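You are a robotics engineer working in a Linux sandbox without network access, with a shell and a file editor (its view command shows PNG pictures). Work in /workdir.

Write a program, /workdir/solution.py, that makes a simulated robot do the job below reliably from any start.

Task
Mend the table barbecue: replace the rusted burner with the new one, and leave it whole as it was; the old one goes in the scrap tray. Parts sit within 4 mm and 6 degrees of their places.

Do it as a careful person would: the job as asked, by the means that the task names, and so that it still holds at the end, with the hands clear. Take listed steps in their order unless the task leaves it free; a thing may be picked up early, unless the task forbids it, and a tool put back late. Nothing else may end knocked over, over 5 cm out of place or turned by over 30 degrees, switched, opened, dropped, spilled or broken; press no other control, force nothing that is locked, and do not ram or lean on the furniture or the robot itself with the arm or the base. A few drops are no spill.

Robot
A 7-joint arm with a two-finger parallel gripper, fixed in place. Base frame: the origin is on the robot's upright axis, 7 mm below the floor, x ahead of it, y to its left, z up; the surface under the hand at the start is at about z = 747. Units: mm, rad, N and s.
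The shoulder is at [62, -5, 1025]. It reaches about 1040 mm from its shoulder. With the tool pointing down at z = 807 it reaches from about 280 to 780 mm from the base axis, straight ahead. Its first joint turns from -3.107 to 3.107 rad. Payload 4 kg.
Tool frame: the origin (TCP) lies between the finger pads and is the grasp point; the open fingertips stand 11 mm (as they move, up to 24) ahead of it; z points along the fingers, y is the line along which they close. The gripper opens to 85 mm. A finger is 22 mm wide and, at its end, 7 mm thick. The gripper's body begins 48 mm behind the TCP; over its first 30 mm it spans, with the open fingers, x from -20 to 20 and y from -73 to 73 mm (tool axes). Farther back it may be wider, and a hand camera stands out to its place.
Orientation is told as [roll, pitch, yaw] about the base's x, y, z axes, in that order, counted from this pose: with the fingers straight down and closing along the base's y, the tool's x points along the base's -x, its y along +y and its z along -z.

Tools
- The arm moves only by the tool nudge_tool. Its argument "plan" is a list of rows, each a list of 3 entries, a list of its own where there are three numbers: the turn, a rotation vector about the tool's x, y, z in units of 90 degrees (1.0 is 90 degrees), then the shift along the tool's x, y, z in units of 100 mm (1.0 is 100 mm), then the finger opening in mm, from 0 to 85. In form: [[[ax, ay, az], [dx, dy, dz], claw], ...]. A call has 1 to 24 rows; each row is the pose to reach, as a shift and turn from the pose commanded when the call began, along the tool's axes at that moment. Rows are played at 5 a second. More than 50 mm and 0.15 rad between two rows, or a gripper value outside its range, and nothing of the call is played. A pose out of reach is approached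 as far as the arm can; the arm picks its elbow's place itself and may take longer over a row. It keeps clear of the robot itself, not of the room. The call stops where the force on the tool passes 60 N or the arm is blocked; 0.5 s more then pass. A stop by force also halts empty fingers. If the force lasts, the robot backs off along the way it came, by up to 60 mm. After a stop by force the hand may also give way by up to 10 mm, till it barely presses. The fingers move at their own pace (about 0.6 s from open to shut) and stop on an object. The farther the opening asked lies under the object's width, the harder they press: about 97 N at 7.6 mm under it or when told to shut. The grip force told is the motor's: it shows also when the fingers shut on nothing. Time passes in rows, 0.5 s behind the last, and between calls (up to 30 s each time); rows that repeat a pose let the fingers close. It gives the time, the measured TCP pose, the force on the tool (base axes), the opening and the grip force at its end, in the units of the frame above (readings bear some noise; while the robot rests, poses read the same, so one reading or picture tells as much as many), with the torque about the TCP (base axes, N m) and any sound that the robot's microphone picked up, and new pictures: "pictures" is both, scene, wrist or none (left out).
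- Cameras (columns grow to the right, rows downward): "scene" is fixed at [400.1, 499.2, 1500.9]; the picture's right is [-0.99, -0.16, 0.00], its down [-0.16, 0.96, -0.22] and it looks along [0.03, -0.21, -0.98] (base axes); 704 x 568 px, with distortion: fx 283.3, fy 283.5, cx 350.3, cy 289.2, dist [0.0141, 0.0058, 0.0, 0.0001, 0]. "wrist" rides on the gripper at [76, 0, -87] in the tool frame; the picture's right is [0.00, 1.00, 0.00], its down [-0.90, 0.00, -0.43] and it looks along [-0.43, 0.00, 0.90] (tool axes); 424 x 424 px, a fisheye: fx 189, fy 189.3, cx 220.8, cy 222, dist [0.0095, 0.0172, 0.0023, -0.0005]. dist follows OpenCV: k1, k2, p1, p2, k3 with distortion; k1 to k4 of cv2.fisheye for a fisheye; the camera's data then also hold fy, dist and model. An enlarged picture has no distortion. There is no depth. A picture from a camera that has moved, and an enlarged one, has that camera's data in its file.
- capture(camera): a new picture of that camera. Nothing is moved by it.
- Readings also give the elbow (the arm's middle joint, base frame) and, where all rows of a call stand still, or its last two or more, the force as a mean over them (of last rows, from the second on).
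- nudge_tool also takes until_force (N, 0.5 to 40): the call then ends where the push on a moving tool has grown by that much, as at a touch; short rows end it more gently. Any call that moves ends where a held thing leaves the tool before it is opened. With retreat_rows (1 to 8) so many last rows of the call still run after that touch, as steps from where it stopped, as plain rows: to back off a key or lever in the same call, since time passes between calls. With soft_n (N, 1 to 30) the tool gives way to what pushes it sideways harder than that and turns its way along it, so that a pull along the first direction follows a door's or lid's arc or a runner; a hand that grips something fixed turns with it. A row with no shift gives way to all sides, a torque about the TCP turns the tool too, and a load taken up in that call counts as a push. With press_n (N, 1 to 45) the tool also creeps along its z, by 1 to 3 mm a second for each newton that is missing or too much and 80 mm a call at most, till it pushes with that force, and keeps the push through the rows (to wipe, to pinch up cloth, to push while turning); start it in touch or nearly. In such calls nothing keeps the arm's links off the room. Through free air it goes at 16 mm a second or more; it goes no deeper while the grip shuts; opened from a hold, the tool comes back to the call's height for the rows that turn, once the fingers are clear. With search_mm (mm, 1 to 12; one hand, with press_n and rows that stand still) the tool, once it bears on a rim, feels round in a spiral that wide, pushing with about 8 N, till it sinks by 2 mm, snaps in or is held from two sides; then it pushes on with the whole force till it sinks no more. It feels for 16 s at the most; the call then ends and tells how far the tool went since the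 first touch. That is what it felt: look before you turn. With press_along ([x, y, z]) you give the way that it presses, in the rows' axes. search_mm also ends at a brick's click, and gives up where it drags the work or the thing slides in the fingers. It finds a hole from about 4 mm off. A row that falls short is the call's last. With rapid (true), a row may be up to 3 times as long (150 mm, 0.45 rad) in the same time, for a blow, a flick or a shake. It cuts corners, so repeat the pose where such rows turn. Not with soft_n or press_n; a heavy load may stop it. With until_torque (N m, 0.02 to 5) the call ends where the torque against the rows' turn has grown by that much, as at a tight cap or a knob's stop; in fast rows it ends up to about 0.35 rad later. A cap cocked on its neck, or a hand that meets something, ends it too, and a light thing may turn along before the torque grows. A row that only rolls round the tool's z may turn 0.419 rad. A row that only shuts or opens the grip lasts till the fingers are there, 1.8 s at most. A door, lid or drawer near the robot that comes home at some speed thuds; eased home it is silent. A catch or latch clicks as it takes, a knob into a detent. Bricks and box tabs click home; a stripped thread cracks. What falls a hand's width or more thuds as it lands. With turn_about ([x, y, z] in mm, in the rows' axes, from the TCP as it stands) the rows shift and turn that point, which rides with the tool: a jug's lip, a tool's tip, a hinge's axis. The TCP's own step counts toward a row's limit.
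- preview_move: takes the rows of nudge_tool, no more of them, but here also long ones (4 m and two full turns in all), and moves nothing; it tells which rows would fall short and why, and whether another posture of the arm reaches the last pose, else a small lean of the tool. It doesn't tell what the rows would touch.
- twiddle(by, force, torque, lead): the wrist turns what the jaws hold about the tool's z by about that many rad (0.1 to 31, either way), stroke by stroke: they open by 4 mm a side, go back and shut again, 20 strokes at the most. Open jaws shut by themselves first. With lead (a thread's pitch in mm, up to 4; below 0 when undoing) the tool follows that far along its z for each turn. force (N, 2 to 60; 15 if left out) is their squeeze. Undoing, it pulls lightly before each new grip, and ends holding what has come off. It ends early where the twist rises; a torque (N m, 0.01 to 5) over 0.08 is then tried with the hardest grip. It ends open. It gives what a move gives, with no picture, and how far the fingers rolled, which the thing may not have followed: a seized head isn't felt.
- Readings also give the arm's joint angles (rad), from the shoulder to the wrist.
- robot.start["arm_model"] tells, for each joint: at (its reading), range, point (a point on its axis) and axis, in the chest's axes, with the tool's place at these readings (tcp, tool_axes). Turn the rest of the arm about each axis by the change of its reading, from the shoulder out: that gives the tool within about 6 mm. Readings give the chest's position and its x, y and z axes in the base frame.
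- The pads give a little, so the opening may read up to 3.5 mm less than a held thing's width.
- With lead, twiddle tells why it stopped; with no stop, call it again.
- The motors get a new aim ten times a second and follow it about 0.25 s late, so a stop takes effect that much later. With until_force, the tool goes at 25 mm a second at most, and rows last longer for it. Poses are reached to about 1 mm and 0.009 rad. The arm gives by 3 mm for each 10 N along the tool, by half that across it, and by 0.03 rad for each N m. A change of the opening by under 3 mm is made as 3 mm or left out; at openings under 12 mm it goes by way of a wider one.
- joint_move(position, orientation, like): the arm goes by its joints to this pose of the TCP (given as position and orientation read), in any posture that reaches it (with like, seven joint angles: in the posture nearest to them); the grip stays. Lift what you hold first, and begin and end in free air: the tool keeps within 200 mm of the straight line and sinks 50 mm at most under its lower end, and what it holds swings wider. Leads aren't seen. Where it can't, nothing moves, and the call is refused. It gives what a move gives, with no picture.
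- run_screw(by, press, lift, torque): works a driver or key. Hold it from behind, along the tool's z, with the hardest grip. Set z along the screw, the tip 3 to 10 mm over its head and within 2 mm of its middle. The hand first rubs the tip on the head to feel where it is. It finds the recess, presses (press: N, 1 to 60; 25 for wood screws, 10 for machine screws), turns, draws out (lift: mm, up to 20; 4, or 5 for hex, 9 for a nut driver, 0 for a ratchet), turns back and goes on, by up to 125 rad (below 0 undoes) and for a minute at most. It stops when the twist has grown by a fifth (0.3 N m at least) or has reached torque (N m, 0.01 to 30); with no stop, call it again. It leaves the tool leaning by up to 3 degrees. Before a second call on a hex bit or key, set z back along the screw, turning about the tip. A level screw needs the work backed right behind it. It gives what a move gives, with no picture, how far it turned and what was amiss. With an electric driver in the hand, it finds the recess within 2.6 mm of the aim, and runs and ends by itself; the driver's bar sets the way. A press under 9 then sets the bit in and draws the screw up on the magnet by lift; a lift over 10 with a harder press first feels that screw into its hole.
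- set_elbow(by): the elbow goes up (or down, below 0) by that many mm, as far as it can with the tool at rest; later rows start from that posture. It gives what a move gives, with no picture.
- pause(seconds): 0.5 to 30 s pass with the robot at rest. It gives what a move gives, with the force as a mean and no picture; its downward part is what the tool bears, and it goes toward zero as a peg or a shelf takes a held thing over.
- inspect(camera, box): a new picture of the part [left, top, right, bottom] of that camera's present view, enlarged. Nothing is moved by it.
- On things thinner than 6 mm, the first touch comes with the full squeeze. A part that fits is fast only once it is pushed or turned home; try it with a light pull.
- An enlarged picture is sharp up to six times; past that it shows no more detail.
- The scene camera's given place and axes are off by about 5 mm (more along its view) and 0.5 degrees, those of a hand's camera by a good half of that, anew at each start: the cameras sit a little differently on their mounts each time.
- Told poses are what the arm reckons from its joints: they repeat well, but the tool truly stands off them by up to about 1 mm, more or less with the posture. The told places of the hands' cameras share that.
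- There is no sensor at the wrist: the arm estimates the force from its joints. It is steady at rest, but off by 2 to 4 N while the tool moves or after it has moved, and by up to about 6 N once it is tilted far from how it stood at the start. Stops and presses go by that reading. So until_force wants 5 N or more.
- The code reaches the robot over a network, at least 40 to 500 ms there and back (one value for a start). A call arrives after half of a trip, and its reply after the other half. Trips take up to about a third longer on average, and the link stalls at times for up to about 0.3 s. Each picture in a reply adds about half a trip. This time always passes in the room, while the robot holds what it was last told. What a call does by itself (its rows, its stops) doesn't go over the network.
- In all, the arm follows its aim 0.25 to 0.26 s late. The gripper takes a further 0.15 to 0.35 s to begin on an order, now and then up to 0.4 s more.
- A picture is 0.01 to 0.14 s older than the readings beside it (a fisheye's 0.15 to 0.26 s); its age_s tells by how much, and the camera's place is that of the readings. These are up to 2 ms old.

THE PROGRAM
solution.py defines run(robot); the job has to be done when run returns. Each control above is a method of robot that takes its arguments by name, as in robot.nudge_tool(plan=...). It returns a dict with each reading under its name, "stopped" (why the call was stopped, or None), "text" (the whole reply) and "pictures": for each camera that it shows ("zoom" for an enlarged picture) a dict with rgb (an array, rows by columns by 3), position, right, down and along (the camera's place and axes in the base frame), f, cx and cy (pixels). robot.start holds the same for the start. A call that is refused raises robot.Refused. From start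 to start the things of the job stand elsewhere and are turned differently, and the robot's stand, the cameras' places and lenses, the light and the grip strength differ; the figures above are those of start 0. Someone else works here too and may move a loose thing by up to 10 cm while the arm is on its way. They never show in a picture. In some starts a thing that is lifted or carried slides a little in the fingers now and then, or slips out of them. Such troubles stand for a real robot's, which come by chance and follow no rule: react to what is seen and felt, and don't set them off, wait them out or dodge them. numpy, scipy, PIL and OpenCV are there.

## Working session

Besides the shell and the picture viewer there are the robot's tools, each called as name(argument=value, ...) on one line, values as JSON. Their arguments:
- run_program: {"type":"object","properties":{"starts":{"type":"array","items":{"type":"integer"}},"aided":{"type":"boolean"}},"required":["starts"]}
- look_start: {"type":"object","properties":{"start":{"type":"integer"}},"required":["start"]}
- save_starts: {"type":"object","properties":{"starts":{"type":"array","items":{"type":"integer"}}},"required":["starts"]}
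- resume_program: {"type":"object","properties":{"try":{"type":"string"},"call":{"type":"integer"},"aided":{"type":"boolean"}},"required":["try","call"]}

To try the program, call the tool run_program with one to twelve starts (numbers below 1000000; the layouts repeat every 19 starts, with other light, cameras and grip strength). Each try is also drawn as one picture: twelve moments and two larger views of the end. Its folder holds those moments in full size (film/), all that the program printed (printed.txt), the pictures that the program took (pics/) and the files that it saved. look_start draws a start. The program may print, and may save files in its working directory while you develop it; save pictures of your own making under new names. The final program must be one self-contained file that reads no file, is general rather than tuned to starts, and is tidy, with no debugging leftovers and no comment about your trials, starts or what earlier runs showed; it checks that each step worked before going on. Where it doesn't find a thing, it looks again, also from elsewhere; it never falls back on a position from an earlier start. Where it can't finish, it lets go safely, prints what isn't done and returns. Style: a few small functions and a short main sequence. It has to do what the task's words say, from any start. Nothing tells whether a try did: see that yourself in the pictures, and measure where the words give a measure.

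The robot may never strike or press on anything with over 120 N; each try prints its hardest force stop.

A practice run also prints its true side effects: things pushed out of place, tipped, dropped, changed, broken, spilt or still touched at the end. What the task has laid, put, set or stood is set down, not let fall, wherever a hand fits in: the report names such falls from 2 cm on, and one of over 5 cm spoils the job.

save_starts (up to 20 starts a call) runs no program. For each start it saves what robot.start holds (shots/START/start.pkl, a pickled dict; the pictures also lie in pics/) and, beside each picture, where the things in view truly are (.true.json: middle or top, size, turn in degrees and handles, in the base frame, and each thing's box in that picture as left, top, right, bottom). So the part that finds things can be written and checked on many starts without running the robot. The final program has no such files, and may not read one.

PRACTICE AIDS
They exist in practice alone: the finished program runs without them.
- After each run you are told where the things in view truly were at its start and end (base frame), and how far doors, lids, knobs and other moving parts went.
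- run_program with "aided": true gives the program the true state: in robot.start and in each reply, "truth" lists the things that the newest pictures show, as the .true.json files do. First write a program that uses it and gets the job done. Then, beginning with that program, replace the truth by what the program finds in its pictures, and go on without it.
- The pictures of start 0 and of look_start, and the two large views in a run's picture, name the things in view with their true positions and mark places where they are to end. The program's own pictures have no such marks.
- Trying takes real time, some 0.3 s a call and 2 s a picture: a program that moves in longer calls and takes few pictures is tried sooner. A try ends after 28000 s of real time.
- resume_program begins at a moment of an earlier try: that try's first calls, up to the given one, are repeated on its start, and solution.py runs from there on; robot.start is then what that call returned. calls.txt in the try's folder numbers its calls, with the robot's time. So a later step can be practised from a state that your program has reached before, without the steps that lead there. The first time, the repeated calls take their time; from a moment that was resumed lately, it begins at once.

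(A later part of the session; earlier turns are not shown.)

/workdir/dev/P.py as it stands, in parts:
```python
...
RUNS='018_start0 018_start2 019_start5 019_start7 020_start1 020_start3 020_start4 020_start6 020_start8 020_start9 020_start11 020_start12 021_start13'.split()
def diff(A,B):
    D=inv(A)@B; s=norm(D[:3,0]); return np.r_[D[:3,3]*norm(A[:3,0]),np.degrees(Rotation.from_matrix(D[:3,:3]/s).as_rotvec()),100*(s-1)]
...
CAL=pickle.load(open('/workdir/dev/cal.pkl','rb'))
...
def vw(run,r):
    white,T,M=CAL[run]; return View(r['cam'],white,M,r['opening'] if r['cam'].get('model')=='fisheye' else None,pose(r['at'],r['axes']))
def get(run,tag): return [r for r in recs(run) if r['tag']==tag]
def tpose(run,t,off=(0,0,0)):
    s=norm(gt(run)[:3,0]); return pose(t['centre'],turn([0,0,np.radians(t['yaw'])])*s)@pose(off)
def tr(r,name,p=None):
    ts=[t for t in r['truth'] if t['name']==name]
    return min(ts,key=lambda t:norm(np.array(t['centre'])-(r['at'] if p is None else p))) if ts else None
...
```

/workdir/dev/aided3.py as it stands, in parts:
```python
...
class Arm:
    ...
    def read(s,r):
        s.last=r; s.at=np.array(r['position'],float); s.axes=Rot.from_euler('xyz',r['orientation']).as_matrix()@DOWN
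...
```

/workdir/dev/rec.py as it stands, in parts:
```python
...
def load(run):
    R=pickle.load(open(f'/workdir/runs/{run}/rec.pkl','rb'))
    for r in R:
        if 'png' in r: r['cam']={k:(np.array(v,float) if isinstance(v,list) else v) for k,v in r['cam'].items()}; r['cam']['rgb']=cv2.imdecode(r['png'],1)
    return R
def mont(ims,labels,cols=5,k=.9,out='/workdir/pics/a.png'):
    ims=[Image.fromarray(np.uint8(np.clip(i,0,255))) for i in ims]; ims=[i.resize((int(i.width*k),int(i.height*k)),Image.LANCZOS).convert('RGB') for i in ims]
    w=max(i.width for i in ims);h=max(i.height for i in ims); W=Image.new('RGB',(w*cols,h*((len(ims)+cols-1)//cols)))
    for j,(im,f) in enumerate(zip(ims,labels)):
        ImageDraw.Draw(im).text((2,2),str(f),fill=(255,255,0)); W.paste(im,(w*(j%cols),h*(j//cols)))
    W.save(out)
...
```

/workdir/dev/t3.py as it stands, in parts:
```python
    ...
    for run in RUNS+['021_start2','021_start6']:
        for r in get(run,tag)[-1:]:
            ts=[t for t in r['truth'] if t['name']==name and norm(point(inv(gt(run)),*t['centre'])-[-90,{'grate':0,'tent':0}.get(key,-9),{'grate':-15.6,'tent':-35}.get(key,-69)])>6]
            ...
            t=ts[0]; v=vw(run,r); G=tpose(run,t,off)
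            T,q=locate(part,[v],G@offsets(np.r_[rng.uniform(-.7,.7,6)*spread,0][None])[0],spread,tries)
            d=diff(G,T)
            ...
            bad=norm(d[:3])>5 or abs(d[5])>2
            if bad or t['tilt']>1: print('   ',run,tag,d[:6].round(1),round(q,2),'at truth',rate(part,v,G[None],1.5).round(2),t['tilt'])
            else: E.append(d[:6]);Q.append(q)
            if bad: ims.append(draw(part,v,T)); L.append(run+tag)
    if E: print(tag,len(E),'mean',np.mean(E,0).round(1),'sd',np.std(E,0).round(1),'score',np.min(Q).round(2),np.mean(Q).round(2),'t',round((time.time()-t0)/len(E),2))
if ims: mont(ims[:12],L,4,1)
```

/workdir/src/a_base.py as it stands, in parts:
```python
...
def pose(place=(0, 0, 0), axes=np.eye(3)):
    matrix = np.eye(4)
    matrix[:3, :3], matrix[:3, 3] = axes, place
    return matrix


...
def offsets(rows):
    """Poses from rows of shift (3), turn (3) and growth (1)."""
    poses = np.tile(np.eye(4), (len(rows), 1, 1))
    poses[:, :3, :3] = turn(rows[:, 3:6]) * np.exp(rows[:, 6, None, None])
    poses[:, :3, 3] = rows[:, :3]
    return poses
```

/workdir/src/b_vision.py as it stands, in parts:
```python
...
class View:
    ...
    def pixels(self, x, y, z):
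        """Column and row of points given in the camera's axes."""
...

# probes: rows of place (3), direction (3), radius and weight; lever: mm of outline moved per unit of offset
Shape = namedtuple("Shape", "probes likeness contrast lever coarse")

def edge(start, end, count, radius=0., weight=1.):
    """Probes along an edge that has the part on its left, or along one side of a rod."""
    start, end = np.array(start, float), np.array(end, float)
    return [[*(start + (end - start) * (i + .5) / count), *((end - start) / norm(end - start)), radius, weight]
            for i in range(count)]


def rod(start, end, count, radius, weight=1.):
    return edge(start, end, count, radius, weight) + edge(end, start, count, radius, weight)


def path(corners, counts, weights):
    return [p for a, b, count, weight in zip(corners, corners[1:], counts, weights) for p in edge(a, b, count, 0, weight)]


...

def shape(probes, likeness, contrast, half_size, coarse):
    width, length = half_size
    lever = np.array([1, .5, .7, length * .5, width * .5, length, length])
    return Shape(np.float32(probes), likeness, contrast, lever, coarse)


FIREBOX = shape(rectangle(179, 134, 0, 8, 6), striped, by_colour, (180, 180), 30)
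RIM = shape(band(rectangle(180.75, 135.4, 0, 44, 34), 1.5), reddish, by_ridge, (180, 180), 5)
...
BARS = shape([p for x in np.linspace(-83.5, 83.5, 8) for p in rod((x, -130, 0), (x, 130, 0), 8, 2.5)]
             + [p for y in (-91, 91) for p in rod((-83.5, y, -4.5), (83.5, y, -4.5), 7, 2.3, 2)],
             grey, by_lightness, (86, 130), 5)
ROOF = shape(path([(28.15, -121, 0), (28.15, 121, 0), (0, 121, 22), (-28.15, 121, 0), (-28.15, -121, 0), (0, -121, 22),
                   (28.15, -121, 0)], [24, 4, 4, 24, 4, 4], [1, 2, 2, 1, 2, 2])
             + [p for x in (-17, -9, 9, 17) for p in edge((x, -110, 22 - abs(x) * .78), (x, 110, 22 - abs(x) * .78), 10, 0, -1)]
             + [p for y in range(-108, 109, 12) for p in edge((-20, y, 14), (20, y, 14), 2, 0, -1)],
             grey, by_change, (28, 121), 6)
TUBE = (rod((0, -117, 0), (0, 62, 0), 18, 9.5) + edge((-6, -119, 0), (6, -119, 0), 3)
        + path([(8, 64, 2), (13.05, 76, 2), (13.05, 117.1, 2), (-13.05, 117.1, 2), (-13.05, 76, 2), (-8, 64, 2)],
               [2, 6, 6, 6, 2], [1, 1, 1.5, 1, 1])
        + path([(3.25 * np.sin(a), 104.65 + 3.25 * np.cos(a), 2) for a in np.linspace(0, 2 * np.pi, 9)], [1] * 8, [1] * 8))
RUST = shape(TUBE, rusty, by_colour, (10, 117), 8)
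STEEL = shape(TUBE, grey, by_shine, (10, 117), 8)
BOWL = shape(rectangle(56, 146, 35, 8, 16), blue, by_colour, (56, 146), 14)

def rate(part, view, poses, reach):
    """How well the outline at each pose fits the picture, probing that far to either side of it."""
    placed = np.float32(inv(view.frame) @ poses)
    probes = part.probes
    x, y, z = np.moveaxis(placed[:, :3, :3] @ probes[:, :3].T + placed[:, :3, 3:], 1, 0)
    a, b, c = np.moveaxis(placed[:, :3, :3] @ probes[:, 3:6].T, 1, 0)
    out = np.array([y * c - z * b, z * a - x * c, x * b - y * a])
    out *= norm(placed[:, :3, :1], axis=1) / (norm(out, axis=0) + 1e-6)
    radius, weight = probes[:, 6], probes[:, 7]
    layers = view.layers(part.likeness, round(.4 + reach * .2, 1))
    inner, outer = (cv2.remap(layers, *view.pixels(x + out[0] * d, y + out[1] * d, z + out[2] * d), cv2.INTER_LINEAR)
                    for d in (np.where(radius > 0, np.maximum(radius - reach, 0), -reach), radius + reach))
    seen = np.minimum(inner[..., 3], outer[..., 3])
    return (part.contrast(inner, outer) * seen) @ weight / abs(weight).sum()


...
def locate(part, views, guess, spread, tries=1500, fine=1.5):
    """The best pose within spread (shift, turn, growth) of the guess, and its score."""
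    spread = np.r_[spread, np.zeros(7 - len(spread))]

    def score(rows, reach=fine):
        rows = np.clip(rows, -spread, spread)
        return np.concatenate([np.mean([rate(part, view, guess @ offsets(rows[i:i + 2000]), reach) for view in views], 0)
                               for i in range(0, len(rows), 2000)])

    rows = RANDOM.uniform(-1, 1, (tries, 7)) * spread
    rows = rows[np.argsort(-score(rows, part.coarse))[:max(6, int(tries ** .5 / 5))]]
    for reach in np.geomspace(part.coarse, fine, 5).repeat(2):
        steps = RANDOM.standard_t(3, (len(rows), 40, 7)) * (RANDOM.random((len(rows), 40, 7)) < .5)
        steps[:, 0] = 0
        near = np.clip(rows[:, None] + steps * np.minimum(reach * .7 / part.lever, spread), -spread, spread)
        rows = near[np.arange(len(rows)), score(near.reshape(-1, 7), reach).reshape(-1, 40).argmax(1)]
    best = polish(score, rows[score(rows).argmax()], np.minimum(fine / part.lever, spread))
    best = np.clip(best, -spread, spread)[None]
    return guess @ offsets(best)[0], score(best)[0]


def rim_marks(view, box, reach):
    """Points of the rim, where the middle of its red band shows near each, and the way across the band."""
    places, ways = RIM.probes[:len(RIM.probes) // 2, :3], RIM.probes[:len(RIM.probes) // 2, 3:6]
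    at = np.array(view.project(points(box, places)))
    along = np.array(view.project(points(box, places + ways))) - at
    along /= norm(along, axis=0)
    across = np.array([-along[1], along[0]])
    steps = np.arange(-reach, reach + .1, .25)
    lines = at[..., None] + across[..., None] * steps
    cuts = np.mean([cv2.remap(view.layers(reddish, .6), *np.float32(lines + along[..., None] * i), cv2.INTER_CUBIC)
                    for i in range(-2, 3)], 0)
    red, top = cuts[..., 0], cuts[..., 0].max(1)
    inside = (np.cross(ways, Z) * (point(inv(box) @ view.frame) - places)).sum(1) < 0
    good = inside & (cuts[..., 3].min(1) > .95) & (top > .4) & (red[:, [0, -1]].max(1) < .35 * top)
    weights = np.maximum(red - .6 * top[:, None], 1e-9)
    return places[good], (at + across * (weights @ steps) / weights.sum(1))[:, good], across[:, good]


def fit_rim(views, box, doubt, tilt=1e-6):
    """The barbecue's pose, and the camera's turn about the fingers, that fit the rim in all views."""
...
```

```bash
cd /workdir && python3 - <<'E'
s=open('src/b_vision.py').read()
old=s[s.index("ROOF = shape("):s.index("TUBE = ")]
new='''ROOF = shape(path([(28.2, -121, 11), (28.2, 121, 11), (0, 121, 22), (-28.2, 121, 11), (-28.2, -121, 11), (0, -121, 22),
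                   (28.2, -121, 11)], [24, 4, 4, 24, 4, 4], [1, 2, 2, 1, 2, 2])
             + [p for x in (-17, -9, 9, 17) for p in edge((x, -110, 17), (x, 110, 17), 10, 0, -.7)]
             + [p for y in range(-108, 109, 12) for p in edge((-20, y, 18), (20, y, 18), 2, 0, -.7)],
             grey, by_change, (28, 121), 6)
'''
open('src/b_vision.py','w').write(s.replace(old,new))
s=open('dev/t3.py').read()
s=s.replace("if bad or t['tilt']>1: print(","if bad and len(ims)<6 or t['tilt']>1 and len(sys.argv)>5: print(").replace("            else: E.append","            if not bad and t['tilt']<=1: E.append").replace("print(tag,len(E),","print(tag,len(E),'bad',len(ims),").replace("mont(ims[:12],L,4,1)","mont(ims[:12],L,4,1,f'/workdir/pics/{key}.png')")
open('dev/t3.py','w').write(s)
E
python3 dev/t3.py tent "see tent,took tent,over tent,left tent,see tent2,over tent2,left tent2" "[8,8,8,.1,.1,.05]" 500 1 > /tmp/o1 & (python3 dev/t3.py old "see old,took old,free,tray,over old,left old" "[8,8,8,.1,.3,.05]" 500;  python3 dev/t3.py new "side,see new,low new,took new,above new,down,on,left new" "[8,8,8,.1,.3,.05]" 500) > /tmp/o2; wait; cat /tmp/o1 /tmp/o2
```

```text
see tent 15 bad 0 mean [ 0.1  1.8  0.7 -1.3 -1.2 -0. ] sd [0.8 1.5 0.9 0.9 2.4 0.4] score 0.39 0.42 t 0.27
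    018_start2 took tent [-1.1  7.4 -0.   1.9  7.   0.2] 0.22 at truth [0.17] 0
    019_start5 took tent [11.9 -4.9 11.5  0.  -5.4  0.4] 0.05 at truth [0.05] 0
    020_start1 took tent [-0.5 -8.  -1.9  0.6  3.5  0.2] 0.12 at truth [0.08] 0
    020_start3 took tent [ 0.3 11.9 -0.3 -0.5  5.3  0.6] 0.09 at truth [0.05] 0
    020_start6 took tent [ 2.1 11.6 -2.6  7.9 -4.9  1.4] 0.08 at truth [0.02] 0
    020_start8 took tent [-0.6  5.1  1.2  2.1 -8.1 -0. ] 0.12 at truth [0.09] 0
took tent 4 bad 11 mean [-0.1  2.7 -0.5  1.  -3.5  0. ] sd [0.8 1.2 1.5 0.9 3.9 0.4] score 0.11 0.15 t 0.33
    019_start5 over tent [ 0.8  8.6 -3.7  0.7  0.3  0.3] 0.12 at truth [0.05] 3
over tent 5 bad 21 mean [ 0.2  2.  -0.5  0.4 -4.  -0.3] sd [0.9 2.2 1.6 0.8 4.3 0.4] score 0.12 0.15 t 0.27
left tent 9 bad 27 mean [-0.2 -1.7 -1.1  1.2  0.7 -0.1] sd [0.4 2.2 1.  0.7 1.7 0.2] score 0.28 0.33 t 0.15
see tent2 9 bad 30 mean [-0.4 -1.8 -0.4  1.1 -1.  -0.3] sd [0.6 2.8 0.8 1.3 2.3 0.2] score 0.26 0.28 t 0.12
    019_start7 over tent2 [  2.1  11.2 -10.2   4.3   4.2   2.4] 0.11 at truth [0.06] 5
    020_start4 over tent2 [ 0.1  9.8 -1.7 -6.2 -4.8 -0.8] 0.14 at truth [0.07] 6
    020_start6 over tent2 [ 6.1  6.9 12.9  2.5 -6.7  0.6] 0.09 at truth [0.05] 4
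    020_start9 over tent2 [  2.7   4.7 -10.5   4.2  -6.8   2. ] 0.09 at truth [0.04] 6
    020_start12 over tent2 [-0.9 -4.6  4.4  0.8  3.  -1.4] 0.09 at truth [0.04] 3
over tent2 3 bad 39 mean [-0.6 -0.6 -1.5  1.6 -2.7 -0.2] sd [0.5 1.8 1.2 0.4 2.  0.2] score 0.2 0.22 t 0.37
    018_start0 left tent2 [-0.7 -0.6 -1.8  0.3 -3.4 -0.6] 0.29 at truth [0.23] 3
    020_start3 left tent2 [-0.3  1.1 -2.4  0.7  2.1 -0.4] 0.41 at truth [0.34] 2
    020_start6 left tent2 [ 0.7 -3.3 -2.8  1.6  1.5 -0.2] 0.34 at truth [0.27] 2
    020_start12 left tent2 [-0.4  5.3  1.5  5.7  0.  -0.5] 0.32 at truth [0.18] 7
left tent2 6 bad 42 mean [ 0.   1.4 -0.6 -1.2 -0.8 -0.2] sd [0.9 1.9 1.4 0.6 2.7 0.4] score 0.32 0.39 t 0.19
    020_start8 see old [ -0.3  -0.2   5.   -3.3 -24.7   0.5] 0.57 at truth [0.49] 0
    020_start11 see old [ 0.7 -2.2  5.4 -3.  25.3 -1.2] 0.58 at truth [0.34] 0
see old 10 bad 2 mean [-0.1  0.6 -1.5 -5.4 -4.1 -0.2] sd [ 0.3  1.1  2.3  2.7 16.8  0.7] score 0.45 0.55 t 0.35
    018_start2 took old [ -0.2   0.4  -5.3   1.2 -10.7  -0.5] 0.61 at truth [0.59] 0
    020_start6 took old [ 0.2 -1.  -9.6  3.1 -3.8 -0.4] 0.63 at truth [0.4] 0
    020_start8 took old [-0.2 -0.6 -5.4  2.7 11.1  0.4] 0.6 at truth [0.54] 0
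    020_start9 took old [-0.3  3.2 -8.   0.   1.3 -0.5] 0.58 at truth [0.54] 0
took old 7 bad 7 mean [ 0.   0.2 -2.6 -0.8  1.3 -0.3] sd [0.5 0.8 2.3 1.8 4.7 0.2] score 0.53 0.58 t 0.11
free 7 bad 12 mean [-0.  -0.3 -1.6  0.2 -1.8 -0.2] sd [0.6 0.6 2.7 2.2 4.4 0.3] score 0.54 0.58 t 0.11
over old 2 bad 34 mean [-0.1 -0.2 -3.2 -0.7  2.1 -0.2] sd [0.3 0.8 0.5 0.  2.3 0.2] score 0.67 0.7 t 0.4
left old 4 bad 42 mean [-0.2  1.9 -2.8 -3.3  1.4 -0.2] sd [0.5 0.8 0.5 1.  2.1 0.2] score 0.75 0.78 t 0.21
    018_start0 side [ -3.1   1.7 -11.5   9.4  12.7  -0.4] 0.6 at truth [0.53] 0
    019_start5 side [1.7 0.4 6.4 5.2 5.2 1.8] 0.37 at truth [0.3] 0
    019_start7 side [ 0.5 -3.   5.5  3.8 11.9 -0.4] 0.57 at truth [0.54] 0
    020_start1 side [ 0.6 -1.5  8.   2.9  0.2  0.1] 0.55 at truth [0.51] 0
    020_start3 side [-0.8 -4.3 -2.7  8.  -2.7 -0.8] 0.56 at truth [0.46] 0
    020_start6 side [ -0.5  -2.2   5.8   5.3 -16.9  -0. ] 0.55 at truth [0.47] 0
side 5 bad 10 mean [ 0.4 -1.2  0.4  2.1 -3.   0.3] sd [1.3 0.9 2.  1.4 1.6 0.3] score 0.51 0.53 t 0.71
see new 3 bad 19 mean [1.4 0.3 2.6 6.8 2.7 0.5] sd [0.9 1.  0.8 1.9 2.3 0.8] score 0.53 0.56 t 0.29
low new 3 bad 28 mean [ 0.1 -1.3 -4.   5.7  1.8  0.5] sd [0.2 0.9 0.6 0.8 4.3 0.5] score 0.57 0.63 t 0.29
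above new 3 bad 48 mean [-0.5 -0.9 -3.1  3.1 -0.5 -0.2] sd [0.6 0.6 0.9 1.3 4.7 0.4] score 0.48 0.56 t 0.31
down 3 bad 57 mean [-0.9 -0.2 -2.7  3.8 -1.7 -0.4] sd [0.9 1.5 1.5 1.1 4.9 0.6] score 0.48 0.53 t 0.31
on 4 bad 65 mean [-0.4 -0.6 -2.9  2.2  5.4  0.2] sd [0.8 0.4 1.6 0.3 5.2 0.4] score 0.48 0.52 t 0.23
left new 7 bad 70 mean [-0.3 -0.3  3.8 -1.3  0.5 -0.1] sd [0.6 0.7 0.9 0.4 1.9 0.2] score 0.62 0.68 t 0.13
```

```bash
cd /workdir && ls runs/021_start6; grep -h -o "commanded pose is.\{0,120\}" -r runs/*/calls.txt runs/*/printed.txt runs/*/log.txt | sed 's/[0-9.-]\+/N/g' | sort | uniq -c | sort -rn | head; sed -n '38,50p' runs/021_start6/calls.txt | cut -c1-260; grep -A14 "^OFF" runs/021_start13/printed.txt | head -30 | cut -c1-250
```

```text
calls.txt
film
film.png
log.txt
pics
printed.txt
rec.pkl
solution.py
      8 commanded pose is 
      6 commanded pose is now the measured one
38 52.7 s nudge_tool
39 54.0 s nudge_tool
40 55.2 s nudge_tool
41 55.2 s capture
42 56.0 s nudge_tool
43 59.5 s nudge_tool
44 62.5 s nudge_tool
45 62.5 s capture
46 63.7 s nudge_tool
47 65.7 s nudge_tool
48 66.9 s nudge_tool
49 66.9 s capture
50 71.9 s nudge_tool
OFF 54.8 [ 6.7 -8.4 -1.3] [ 0.01 -0.   -0.05] [1.532, 1.295, 0.574, 0.042, -0.565, 1.805, -2.155] t: 54.8
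position: [96.2, 713.5, 898.1]
orientation: [-0.007, -0.004, 2.494]
contact_force: [-1.8, -3.0, -0.1]
moment: [0.56, -0.27, 0.12]
opening: 52.
OFF 55.7 [ 4.6 -6.9  4.5] [ 0.01 -0.01 -0.04] [1.534, 1.299, 0.572, 0.037, -0.565, 1.801, -2.168] t: 55.7
position: [94.1, 714.8, 896.4]
orientation: [-0.009, -0.005, 2.486]
contact_force: [-1.0, -1.0, -1.1]
moment: [0.26, -0.17, 0.1]
opening: 52.4
OFF 60.2 [ 0.5 -3.2 -0.2] [0. 0. 0.] [1.541, 1.335, 0.812, 0.023, -0.805, 1.787, -2.227] t: 60.2
position: [90.0, 718.7, 873.2]
orientation: [-0.005, 0.0, 2.438]
contact_force: [-1.2, -1.5, 1.5]
mean force: [-1.39, -1.33, 2.28]
moment: [0.
OFF 61.1 [  0.    0.4 -45. ] [0. 0. 0.] [1.541, 1.335, 0.812, 0.023, -0.805, 1.787, -2.227] t: 61.1
position: [90.0, 718.7, 873.2]
orientation: [-0.005, 0.0, 2.438]
contact_force: [-1.2, -1.5, 1.4]
moment: [0.31, -0.18, 0.17]
opening: 65.3
gr
OFF 63.0 [ -0.7  -1.3 -29.8] [ 0.01 -0.    0.  ] [1.548, 1.311, 0.827, 0.037, -0.815, 1.796, -2.222] t: 63.0
position: [89.3, 717.4, 888.2]
orientation: [-0.011, -0.004, 2.438]
contact_force: [-1.7, -1.1, -0.5]
moment: [0.2, -0.47, -0.03]
```

```bash
cd /workdir && python3 - <<'E'
import pickle
s=pickle.load(open('shots/14/start.pkl','rb'))
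print({k:v for k,v in s.items() if k not in('pictures','truth','text','arm_model')})
for i in range(19):
    s=pickle.load(open(f'shots/{i}/start.pkl','rb')); print(i,s['position'],s['orientation'],s['joint angles'],s['opening'])
E
```

```text
{'stopped': None, 't': 0.0, 'position': [459.8, -1.7, 1087.1], 'orientation': [0.0, -0.002, 0.0], 'contact_force': [0.0, 0.0, 0.0], 'moment': [0.0, 0.0, 0.0], 'opening': 85.2, 'grip_force': 0.0, 'joint angles': [0.948, 0.6, 1.67, 1.517, -0.6, 1.67, -2.466], 'elbow': [211.9, 189.9, 1368.0], 'chest position': [-0.1, 0.1, 1024.9], 'chest axes': [[1.0, -0.0003, 0.0], [0.0003, 1.0, 0.0], [0.0, 0.0, 1.0]]}
0 [433.9, 263.5, 1080.6] [0.0, 0.0, 0.0] [0.461, 0.363, -0.227, 1.309, 0.08, 1.478, 2.461] 85.1
1 [366.7, 310.5, 1060.4] [0.0, 0.0, 0.0] [0.796, 0.307, 0.01, 1.442, -0.003, 1.393, 2.356] 85.1
2 [193.3, 417.3, 1076.8] [0.0, 0.0, 0.0] [1.267, 0.304, 0.012, 1.395, -0.003, 1.443, 1.887] 85.1
3 [250.7, 385.5, 1096.4] [0.0, 0.0, 0.0] [1.237, 0.279, 0.18, 1.368, -0.049, 1.497, 2.079] 85.1
4 [359.7, 110.4, 1132.8] [0.0, 0.0, 0.0] [2.187, -0.445, 1.272, 1.597, 0.426, 1.674, 2.246] 85.2
5 [-96.9, 362.6, 1109.5] [-0.002, 0.0, 0.0] [1.307, 0.314, -0.939, 1.41, 0.251, 1.545, 0.913] 85.2
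6 [342.6, 153.7, 1129.7] [0.0, 0.005, -0.002] [0.253, 0.028, -0.246, 1.564, 0.005, 1.555, 2.639] 85.3
7 [244.4, 354.3, 1074.3] [0.0, 0.0, 0.0] [1.054, 0.215, -0.042, 1.522, 0.009, 1.403, 2.044] 85.3
8 [345.8, 303.5, 1091.2] [0.002, 0.0, 0.0] [0.775, 0.251, -0.049, 1.422, 0.01, 1.468, 2.318] 85.0
9 [312.8, -337.5, 1047.6] [0.0, -0.002, 0.002] [-0.911, 0.278, 0.028, 1.525, -0.009, 1.339, -2.201] 85.2
10 [491.5, -232.5, 1063.1] [0.0, 0.0, 0.0] [-0.127, 0.469, 0.62, 1.26, -0.265, 1.492, -2.426] 85.1
11 [436.3, 145.3, 1069.5] [0.0, 0.0, 0.0] [-0.304, 0.358, -0.949, 1.503, 0.291, 1.431, 2.484] 85.2
12 [448.2, -101.0, 1131.9] [0.0, -0.002, 0.0] [-0.017, 0.206, 0.316, 1.358, -0.065, 1.587, -2.817] 85.1
13 [162.4, 426.2, 1020.1] [0.002, 0.0, 0.0] [1.314, 0.335, -0.024, 1.536, 0.007, 1.271, 1.801] 85.3
14 [459.8, -1.7, 1087.1] [0.0, -0.002, 0.0] [0.948, 0.6, 1.67, 1.517, -0.6, 1.67, -2.466] 85.2
15 [385.0, 331.3, 1124.6] [0.0, 0.0, 0.0] [0.803, 0.365, 0.017, 1.155, -0.007, 1.621, 2.354] 85.1
16 [106.4, 361.1, 1095.4] [0.0, 0.0, 0.0] [1.415, 0.124, -0.028, 1.566, 0.003, 1.45, 1.698] 85.1
17 [271.1, 261.0, 1116.6] [0.0, 0.0, 0.002] [0.878, 0.052, -0.01, 1.58, 0.0, 1.511, 2.255] 85.1
18 [381.7, 312.1, 1062.1] [0.002, 0.0, -0.002] [0.773, 0.333, 0.01, 1.4, -0.005, 1.408, 2.377] 85.1
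```

```bash
cd /workdir && python3 - <<'E'
s=open('src/b_vision.py').read()
s=s.replace('''STEEL = shape(TUBE, grey, by_shine, (10, 117), 8)''','''PORTS = [p for x in (-5.1, 5.1) for y in np.linspace(-52.3, 53.2, 16) for side in (1, -1)
         for p in edge((x - side, y + side * 1.3, 8), (x + side, y + side * 1.3, 8), 1, 0, .6)]
STEEL = shape(TUBE + PORTS, grey, by_shine, (10, 117), 8)''')
open('src/b_vision.py','w').write(s)
E
cat > dev/t.py <<'E'
from P import *
import collections
E=collections.defaultdict(list); t0=time.time()
for run in RUNS+['021_start2','021_start6']:
    box=CAL[run][1]; seat=pose((89.9,0,-11.4))
    for tag in ('see grate','took grate','see tent','see old','over grate2'):
      for r in get(run,tag)[:1]:
        v=vw(run,r); b,_=fit_rim([v],box,[2,2,0,.01,0]); E[tag+' rim-box'].append(diff(box,b)[[0,1,5]])
        if 'grate' in tag:
            T,q=locate(BARS,[v],box@seat,[4,4,0,0,0,.03],200)
            if tag!='over grate2': E[tag+' vs box'].append(diff(box@seat,T)[[0,1,5]]); E[tag+' vs refit'].append(diff(b@seat,T)[[0,1,5]])
        if tag=='see tent':
            seat=pose((89.9,0,-46.3)); T,q=locate(ROOF,[v],box@seat,[4,4,0,0,0,.03],200)
            E[tag+' vs box'].append(diff(box@seat,T)[[0,1,5]]); E[tag+' vs refit'].append(diff(b@seat,T)[[0,1,5]])
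        if tag=='see old':
            seat=pose((89.9,-8.65,-68.6)); T,q=locate(RUST,[v],box@seat,[4,4,0,0,0,.03],200)
            E[tag+' vs box'].append(diff(box@seat,T)[[0,1,5]]); E[tag+' vs refit'].append(diff(b@seat,T)[[0,1,5]])
for k,e in E.items(): print(k.ljust(24),len(e),np.mean(e,0),np.std(e,0))
print(time.time()-t0)
E
python3 dev/t.py & python3 dev/t3.py new "low new,took new,above new,down,on,left new" "[8,8,8,.1,.3,.05]" 500 > /tmp/o2; wait; cat /tmp/o2; python3 dev/lay.py | cut -c1-200 | head -24
```

```text
see grate rim-box        15 [ 0.18  0.06 -0.02] [0.3  0.35 0.07]
see grate vs box         15 [ 0.16 -0.27 -0.01] [0.42 0.46 0.11]
see grate vs refit       15 [-0.02 -0.3   0.02] [0.28 0.25 0.12]
took grate rim-box       15 [ 0.19 -0.26 -0.04] [0.65 0.5  0.18]
took grate vs box        15 [ 0.08 -0.32 -0.01] [0.74 0.41 0.13]
took grate vs refit      15 [-0.11 -0.01  0.02] [0.51 0.39 0.16]
see tent rim-box         15 [ 0.4  -0.15 -0.1 ] [0.97 0.98 0.17]
see tent vs box          15 [ 0.09  0.3  -0.12] [0.93 0.79 0.11]
see tent vs refit        15 [-0.32  0.6  -0.02] [0.39 0.62 0.19]
see old rim-box          12 [ 0.22 -0.37 -0.1 ] [0.91 0.55 0.19]
see old vs box           12 [ 0.27  0.01 -0.53] [0.87 1.29 0.4 ]
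see old vs refit         12 [ 0.06  0.54 -0.43] [0.32 1.42 0.44]
over grate2 rim-box      11 [ 0.75 -0.48  0.  ] [1.23 0.53 0.15]
11.104429483413696
    019_start5 low new [-0.1 -1.5 -5.4  4.4  8.4  1.1] 0.41 at truth [0.36] 0
    020_start1 low new [ 0.4 -0.1 -5.2  4.  -4.4  0.1] 0.5 at truth [0.49] 0
    020_start3 low new [ 0.6  0.7 -6.5  5.3 -2.3 -0.8] 0.45 at truth [0.36] 0
    020_start11 low new [ 0.5 -0.4 -6.4  5.6 -1.4 -0.1] 0.48 at truth [0.48] 0
    020_start12 low new [  0.2  -1.5  -4.3   9.6 -16.2  -2.1] 0.43 at truth [0.42] 0
low new 7 bad 5 mean [ 0.1  0.5 -0.8  0.3 -1.7  0.1] sd [0.8 1.  0.5 0.3 3.8 0.5] score 0.5 0.54 t 0.66
    018_start2 took new [-0.1 -1.2 -5.3  3.6 -3.3 -0.2] 0.47 at truth [0.47] 0
took new 7 bad 10 mean [-0.2  0.1 -1.5  0.7 -0.8 -0.1] sd [0.9 0.6 1.  1.1 4.5 0.4] score 0.48 0.52 t 0.15
above new 8 bad 12 mean [ 0.  -0.3 -1.4  0.5 -1.6 -0.2] sd [0.8 0.6 1.7 2.2 6.  0.3] score 0.25 0.49 t 0.13
down 7 bad 16 mean [-0.6  0.5 -0.6  1.2  1.5 -0.1] sd [0.6 0.6 1.2 1.2 1.5 0.2] score 0.41 0.48 t 0.15
on 7 bad 21 mean [-0.5 -0.4 -1.5  0.3  1.8 -0.2] sd [0.5 0.9 1.2 0.7 2.9 0.2] score 0.43 0.47 t 0.16
left new 5 bad 28 mean [ 0.1  0.1 -0.9 -0.5  0.6 -0. ] sd [0.3 0.5 0.6 0.1 0.8 0.2] score 0.48 0.57 t 0.22
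0 0.92 [ 238. -513.  160.] [632, 469, 421, 399, 381, 353]
1 1.0 [ 262. -555.  151.] [685, 522, 474, 452, 434, 405]
2 0.93 [ 334. -465.  168.] [619, 468, 425, 407, 391, 370]
3 1.01 [ 273. -559.  150.] [693, 531, 483, 461, 443, 414]
4 0.95 [ 160. -556.  156.] [663, 494, 443, 421, 401, 370]
5 0.99 [ 327. -460.  148.] [618, 465, 420, 401, 384, 360]
6 1.03 [ 306. -382.  152.] [541, 389, 346, 327, 312, 291]
7 0.99 [ 225. -383.  152.] [513, 351, 303, 281, 263, 238]
8 1.0 [ 204. -529.  150.] [647, 480, 430, 408, 388, 358]
9 1.05 [ 206. -565.  147.] [688, 521, 471, 448, 428, 398]
10 1.0 [ 155. -380.  152.] [497, 328, 276, 253, 232, 204]
11 0.95 [ 191. -526.  160.] [637, 470, 420, 398, 379, 350]
12 0.98 [ 249. -419.  158.] [551, 391, 344, 323, 306, 281]
13 0.93 [ 256. -571.  167.] [692, 529, 482, 461, 442, 415]
14 1.07 [ 197. -355.  140.] [487, 322, 271, 249, 229, 201]
15 1.01 [ 167. -566.  160.] [677, 508, 458, 436, 416, 387]
16 0.98 [ 198. -468.  159.] [586, 419, 370, 348, 328, 300]
17 1.01 [ 112. -424.  161.] [534, 363, 311, 288, 268, 240]
18 0.97 [ 276. -375.  166.] [517, 364, 320, 301, 286, 267]
```

```bash
cd /workdir && cat > dev/t.py <<'E'
from P import *
D=[]
for run in RUNS:
    for tag in ('low new','took new','above new','down','on','left new'):
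        for r in get(run,tag)[:1]:
            t=tr(r,'burner')
            if t['tilt']==0 and norm(t['centre']-r['at'])<90: D.append((tag,vw(run,r),tpose(run,t)))
only=shape(PORTS+TUBE[39:],grey,by_shine,(10,117),2)
F=[locate(only,[v],T,[2,2,2,.01,.1,.01],300,1.2) for _,v,T in D]
print(np.mean([diff(d[2],f[0]) for d,f in zip(D,F)],0),np.std([diff(d[2],f[0]) for d,f in zip(D,F)],0),np.mean([f[1] for f in F]))
for tag in ('low new','took new','above new','left new'):
    print(tag,np.array([np.mean([rate(shape(rod((0,-100,0),(0,62,0),18,r),grey,by_shine,(10,117),2),d[1],f[0][None],1.5)[0] for d,f in zip(D,F) if d[0]==tag]) for r in np.arange(7.5,10.5,.4)]))
for h in (7,8,9):
  print(h,[round(np.mean([rate(shape([p for x in (-w,w) for y in np.linspace(-52.3, 53.2, 16) for side in (1, -1) for p in edge((x - side, y + side * 1.3, h), (x + side, y + side * 1.3, h), 1, 0, .6)],grey,by_shine,(10,117),2),d[1],f[0][None],1.3)[0] for d,f in zip(D,F)]),3) for w in (4.6,5.1,5.6)])
E
python3 dev/t.py
```

```text
[-0.15  0.01 -0.65 -0.06  0.27 -0.1  -0.  ] [0.6  0.92 0.61 0.34 1.08 0.32 0.  ] 0.6176457
low new [0.55 0.52 0.49 0.46 0.43 0.38 0.34 0.28]
took new [0.34 0.33 0.3  0.27 0.24 0.2  0.17 0.13]
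above new [0.24 0.3  0.34 0.36 0.35 0.32 0.28 0.23]
left new [0.57 0.58 0.59 0.59 0.58 0.55 0.51 0.45]
7 [np.float32(0.327), np.float32(0.389), np.float32(0.375)]
8 [np.float32(0.397), np.float32(0.452), np.float32(0.418)]
9 [np.float32(0.347), np.float32(0.382), np.float32(0.337)]
```

```bash
cd /workdir && python3 - <<'E'
s=open('src/b_vision.py').read()
old=s[s.index("TUBE = "):s.index("BOWL = ")]
new='''TAB = (path([(8, 64, 2), (13.05, 76, 2), (13.05, 117.1, 2), (-13.05, 117.1, 2), (-13.05, 76, 2), (-8, 64, 2)],
            [2, 6, 6, 6, 2], [1, 1, 1.5, 1, 1])
       + path([(3.25 * np.sin(a), 104.65 + 3.25 * np.cos(a), 2) for a in np.linspace(0, 2 * np.pi, 9)], [1] * 8, [1] * 8))
MOUTH = edge((-6, -119, 0), (6, -119, 0), 3)
PORTS = [p for x in (-5.2, 5.2) for y in np.linspace(-52.3, 53.2, 16) for side in (1, -1)
         for p in edge((x - side, y + side * 1.3, 8), (x + side, y + side * 1.3, 8), 1, 0, .6)]
RUST = shape(rod((0, -117, 0), (0, 62, 0), 18, 9.3) + MOUTH + TAB, rusty, by_colour, (10, 117), 8)
STEEL = shape(rod((0, -117, 0), (0, 62, 0), 18, 8.3, .7) + MOUTH + TAB + PORTS, grey, by_shine, (10, 117), 7)
'''
s=s.replace(old,new)
s=s.replace('''    rows = RANDOM.uniform(-1, 1, (tries, 7)) * spread
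''','''    rows = RANDOM.uniform(-1, 1, (tries, 7)) * spread * RANDOM.choice([.1, .3, 1, 1], (tries, 7))
''')
open('src/b_vision.py','w').write(s)
s=open('dev/t3.py').read()
s=s.replace("for r in get(run,tag)[-1:]:","for r in get(run,tag.split('+')[-1])[-1:]:").replace("T,q=locate(part,[v],","T,q=locate(part,[v]+[vw(run,get(run,x)[0]) for x in tag.split('+')[:-1]],")
s=s.replace("rng.uniform(-.7,.7,6)*spread","rng.uniform(-.8,.8,6)*spread*[1,1,.3,.2,.1,1 if spread[5]<3 else 1]")
open('dev/t3.py','w').write(s)
E
(python3 dev/t3.py new "took new,above new,down,on" "[0,110,12,.25,0,0]" 2000;python3 dev/t3.py old "took old,free,tray,over old" "[0,110,12,.25,0,0]" 2000 ) > /tmp/o1 & python3 dev/t3.py new "side+see new,see new+low new,side" "[120,120,15,.15,.2,3.2]" 40000 > /tmp/o2; wait; cat /tmp/o1 /tmp/o2
```

```text
    018_start0 took new [  0.    0.6 -15.5  10.2  -0.   -0. ] 0.47 at truth [0.43] 1
    020_start1 took new [ 0.  -0.4 -9.3  6.3 -0.  -0. ] 0.51 at truth [0.52] 0
    020_start11 took new [ 0.  -0.3 -7.3  5.8 -0.  -0. ] 0.53 at truth [0.57] 0
took new 9 bad 3 mean [-0.  -0.1 -0.7 -0.3 -0.   0. ] sd [0.  0.7 0.6 0.9 0.  0. ] score 0.24 0.5 t 0.46
    018_start2 above new [-0.   0.3 -5.3  9.  -0.  -0. ] 0.42 at truth [0.35] 3
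    020_start12 above new [ -0.  -45.7  -5.   14.3  -0.   -0. ] 0.24 at truth [0.26] 0
above new 8 bad 5 mean [-0.  -0.2 -0.6 -0.1  0.  -0. ] sd [0.  0.7 0.3 0.3 0.  0. ] score 0.43 0.51 t 0.17
    018_start0 down [-0.  13.8  8.5 11.2  0.   0. ] 0.37 at truth [0.36] 0
down 6 bad 10 mean [-0.   0.  -0.4  0.7  0.   0. ] sd [0.  0.7 0.6 0.5 0.  0. ] score 0.39 0.48 t 0.22
on 4 bad 18 mean [-0.  -0.4 -1.2  0.1 -0.  -0. ] sd [0.  0.8 0.2 0.4 0.  0. ] score 0.38 0.49 t 0.33
    020_start6 took old [ 0.  -1.  -9.8  3.1 -0.  -0. ] 0.61 at truth [0.41] 0
    020_start8 took old [-0.  -0.3 -5.8  2.5  0.   0. ] 0.59 at truth [0.54] 0
    020_start11 took old [-0.   0.3 -9.2  3.   0.   0. ] 0.5 at truth [0.41] 0
    020_start12 took old [ 0.   1.3 -6.8  1.   0.   0. ] 0.54 at truth [0.49] 0
took old 8 bad 4 mean [-0.   0.1 -2.1 -0.6  0.   0. ] sd [0.  0.7 2.4 1.2 0.  0. ] score 0.45 0.55 t 0.48
    018_start0 free [-0.  -0.4 -7.6  3.6  0.   0. ] 0.42 at truth [0.37] 0
    020_start3 free [ 0.  -0.  -5.1  3.6  0.   0. ] 0.55 at truth [0.52] 0
free 6 bad 10 mean [-0.  -0.8 -1.6  0.3  0.  -0. ] sd [0.  0.7 2.5 1.5 0.  0. ] score 0.51 0.56 t 0.16
tray 2 bad 20 mean [ 0.   0.  -1.4 -1.5 -0.   0. ] sd [0.  0.  2.6 2.2 0.  0. ] score 0.62 0.64 t 0.48
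    018_start0 side+see new [-44.8  -0.6   9.4   5.8  -5.7  -1.3] 0.22 at truth [0.38] 0
    018_start2 side+see new [21.9 -0.2  1.5 -0.2  0.1 -0.3] 0.22 at truth [0.39] 0
    019_start5 side+see new [ 0.8 -2.  14.1  6.  -5.5  0.5] 0.31 at truth [0.26] 0
    019_start7 side+see new [ 1.4  0.9 -7.3 10.4  2.9  0.9] 0.23 at truth [0.38] 0
    020_start1 side+see new [  0.4  -2.9  14.1   6.2 -10.   -0.5] 0.4 at truth [0.38] 0
    020_start6 side+see new [ -2.5   5.1 -13.   10.1  -0.   -0.8] 0.24 at truth [0.22] 0
side+see new 3 bad 9 mean [ 0.6  0.6 -0.2 -0.8 -0.5 -0.3] sd [1.5 0.6 0.1 1.  5.8 0.6] score 0.38 0.4 t 5.47
see new+low new 9 bad 12 mean [ 0.1  0.4 -0.6  0.1 -1.5  0. ] sd [0.9 1.1 0.5 0.4 3.5 0.6] score 0.28 0.37 t 1.56
side 3 bad 24 mean [-1.1 -2.3 -0.5  2.5  4.5 -0. ] sd [0.1 1.7 0.6 3.8 5.  0.2] score 0.35 0.39 t 2.93
```

```bash
cd /workdir && python3 - <<'E'
s=open('src/b_vision.py').read()
old=s[s.index("def rate("):s.index("def rim_marks(")]
new='''def probes_seen(part, view, poses):
    """For each pose, the probes' places in the camera's axes, and the way out of the part across the line of sight."""
    placed = np.float32(inv(view.frame) @ poses)
    x, y, z = places = np.moveaxis(placed[:, :3, :3] @ part.probes[:, :3].T + placed[:, :3, 3:], 1, 0)
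    a, b, c = np.moveaxis(placed[:, :3, :3] @ part.probes[:, 3:6].T, 1, 0)
    out = np.array([y * c - z * b, z * a - x * c, x * b - y * a])
    return places, out * norm(placed[:, :3, :1], axis=1) / (norm(out, axis=0) + 1e-6)


def rate(part, view, poses, reach):
    """How well the outline at each pose fits the picture, probing that far to either side of it."""
    places, out = probes_seen(part, view, poses)
    radius, weight = part.probes[:, 6], part.probes[:, 7]
    layers = view.layers(part.likeness, round(.4 + reach * .2, 1))
    inner, outer = (cv2.remap(layers, *view.pixels(*(places + out * np.float32(d))), cv2.INTER_LINEAR)
                    for d in (np.where(radius > 0, np.maximum(radius - reach, 0), -reach), radius + reach))
    seen = np.minimum(inner[..., 3], outer[..., 3])
    return (part.contrast(inner, outer) * seen) @ weight / abs(weight).sum()


def unit_steps(part, views, at, spread, reach):
    """Offsets within the spread, each of which moves the outline in the pictures by about that reach."""
    nudged = at @ offsets(np.vstack([np.zeros(7), np.diag(spread) / 100]))
    moves = np.hstack([((places[:, 1:] - places[:, :1]) * out[:, :1]).sum(0) * 100 / reach
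                       for places, out in (probes_seen(part, view, nudged) for view in views)])
    return np.linalg.cholesky(inv(moves @ moves.T / moves.shape[1] + 4 * np.eye(7))).T * spread


def polish(score, best, steps):
    """Climb to the top of the score by sampling ever closer around the best samples."""
    cover = np.eye(7)
    for _ in range(12):
        samples = RANDOM.multivariate_normal(np.zeros(7), cover, 150)
        elite = samples[np.argsort(-score(best @ offsets(samples @ steps)))[:25]]
        cover = .4 * cover + .6 * elite.T @ elite / len(elite)
        best = best @ offsets(elite.mean(0, keepdims=True) @ steps)[0]
    return best


def locate(part, views, guess, spread, tries=1500, fine=1.4, penalty=lambda poses: 0):
    """The best pose within about that spread (shift, turn, growth) of the guess, and its score."""
    spread = np.r_[spread, np.zeros(7 - len(spread))]

    def score(poses, reach=fine):
        return np.concatenate([np.mean([rate(part, view, some, reach) for view in views], 0) - penalty(some)
                               for some in np.array_split(poses, len(poses) // 2000 + 1)])

    poses = guess @ offsets(RANDOM.uniform(-1, 1, (tries, 7)) * spread * RANDOM.choice([.1, .3, 1, 1], (tries, 7)))
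    poses = poses[np.argsort(-score(poses, part.coarse))[:int(tries ** .5 / 4) + 8]]
    for reach in np.geomspace(part.coarse, fine, 5).repeat(2):
        draws = RANDOM.standard_t(3, (60, 7)) * (RANDOM.random((60, 7)) < .5) * np.linspace(0, 1, 60)[:, None]
        near = np.array([at @ offsets(draws @ unit_steps(part, views, at, spread, reach)) for at in poses])
        scores = score(near.reshape(-1, 4, 4), reach).reshape(-1, 60)
        keep = np.argsort(-scores.max(1))[:max(8, len(poses) * 9 // 10)]
        poses = near[keep, scores.argmax(1)[keep]]
    poses = np.array([polish(score, at, unit_steps(part, views, at, spread, fine * .7)) for at in poses[:2]])
    return poses[score(poses).argmax()], score(poses).max()


'''
s=s.replace(old,new)
s=s.replace('''# probes: rows of place (3), direction (3), radius and weight; lever: mm of outline moved per unit of offset
Shape = namedtuple("Shape", "probes likeness contrast lever coarse")''','''# probes: rows of place (3), direction (3), radius and weight; coarse: the reach in mm with which a search begins
Shape = namedtuple("Shape", "probes likeness contrast coarse")''')
old=s[s.index("def shape("):s.index("FIREBOX = ")]
s=s.replace(old,'''def shape(probes, likeness, contrast, coarse):
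    return Shape(np.float32(probes), likeness, contrast, coarse)


''')
import re
s=re.sub(r"(by_\w+), \(\d+, \d+\), ",r"\1, ",s)
open('src/b_vision.py','w').write(s)
E
(python3 dev/t3.py new "took new,above new,down,on" "[0,110,12,.25,0,0]" 2000; cp pics/new.png pics/a.png; python3 dev/t3.py old "took old,free,tray,over old" "[0,110,12,.25,0,0]" 2000 ) > /tmp/o1 & python3 dev/t3.py new "side+see new,see new+low new,side" "[120,120,15,.15,.2,3.2]" 40000 > /tmp/o2; wait; cat /tmp/o1 /tmp/o2
```

```text
    018_start0 took new [ -0.    0.5 -15.9  10.5  -0.   -0. ] 0.46 at truth [0.43] 1
    020_start1 took new [  0.    1.2 -20.2  14.3   0.   -0. ] 0.48 at truth [0.52] 0
    020_start6 took new [ -0.    7.6 -36.2  22.7   0.    0. ] 0.48 at truth [0.36] 0
    020_start8 took new [  0.    0.4 -16.   11.    0.    0. ] 0.47 at truth [0.54] 0
    020_start11 took new [ 0.  -0.3 -7.3  5.9 -0.   0. ] 0.52 at truth [0.57] 0
    020_start12 took new [  0.    8.9 -57.  -27.6   0.    0. ] 0.21 at truth [0.21] 0
took new 6 bad 6 mean [-0.  -0.3 -0.9  0.1  0.  -0. ] sd [0.  0.7 0.5 0.1 0.  0. ] score 0.44 0.53 t 0.76
above new 7 bad 9 mean [-0.  -0.2 -0.5 -0.  -0.   0. ] sd [0.  0.8 0.4 0.3 0.  0. ] score 0.42 0.51 t 0.29
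down 2 bad 19 mean [ 0.  -0.6 -0.8  0.4  0.   0. ] sd [0.  0.3 0.2 0.1 0.  0. ] score 0.39 0.47 t 0.96
on 2 bad 29 mean [-0.  -0.4 -1.  -0.   0.  -0. ] sd [0.  0.4 0.1 0.  0.  0. ] score 0.48 0.54 t 0.92
    020_start3 took old [ -0.    4.3  20.9 -13.6  -0.    0. ] 0.53 at truth [0.49] 0
    020_start8 took old [ 0.  -0.2 -5.9  2.3  0.  -0. ] 0.58 at truth [0.54] 0
    020_start11 took old [-0.   0.3 -6.8  1.2 -0.  -0. ] 0.48 at truth [0.41] 0
took old 9 bad 3 mean [-0.   0.  -1.  -1.4 -0.  -0. ] sd [0.  1.  2.3 1.1 0.  0. ] score 0.44 0.55 t 0.44
    018_start0 free [ -0.    0.2 -15.7   9.3  -0.    0. ] 0.4 at truth [0.37] 0
    020_start8 free [-0.   1.4 -7.3  3.6  0.  -0. ] 0.55 at truth [0.52] 0
    020_start11 free [-0.  -0.2 -5.5  1.9 -0.  -0. ] 0.54 at truth [0.48] 0
free 9 bad 6 mean [ 0.  -0.5 -2.   0.8 -0.   0. ] sd [0.  0.8 2.4 2.  0.  0. ] score 0.43 0.53 t 0.14
tray 1 bad 17 mean [-0.  -0.1  0.9 -3.4 -0.  -0. ] sd [0. 0. 0. 0. 0. 0.] score 0.65 0.65 t 1.31
    018_start0 side+see new [-0.4 -0.6 11.4  4.8 -9.7 -0. ] 0.22 at truth [0.38] 0
    018_start2 side+see new [160.8  63.4   2.7  -3.3  44.4  -5.9] 0.24 at truth [0.39] 0
    019_start5 side+see new [  2.7 -22.7  25.3  35.2 -67.3 -26.6] 0.38 at truth [0.26] 0
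    019_start7 side+see new [-135.8  -40.1   59.7   24.7  -40.8  -31.4] 0.26 at truth [0.38] 0
    020_start1 side+see new [ 0.3 -2.9 14.5  6.  -8.5 -0.4] 0.39 at truth [0.38] 0
    020_start6 side+see new [-2.2  1.1 11.9  4.9  1.7 -0.5] 0.23 at truth [0.22] 0
side+see new 3 bad 9 mean [ 0.5  0.6 -0.2 -1.   1.1 -0.3] sd [1.5 0.6 0.1 1.1 2.9 0.6] score 0.37 0.38 t 6.05
see new+low new 9 bad 12 mean [ 0.3  0.1 -0.5  0.1 -1.9  0.1] sd [0.6 0.9 0.5 0.3 3.2 0.5] score 0.27 0.38 t 1.58
side 5 bad 22 mean [-0.3 -0.9  0.6  0.7  1.2 -0.1] sd [1.5 2.4 1.3 3.4 3.6 0.3] score 0.33 0.39 t 1.7
```

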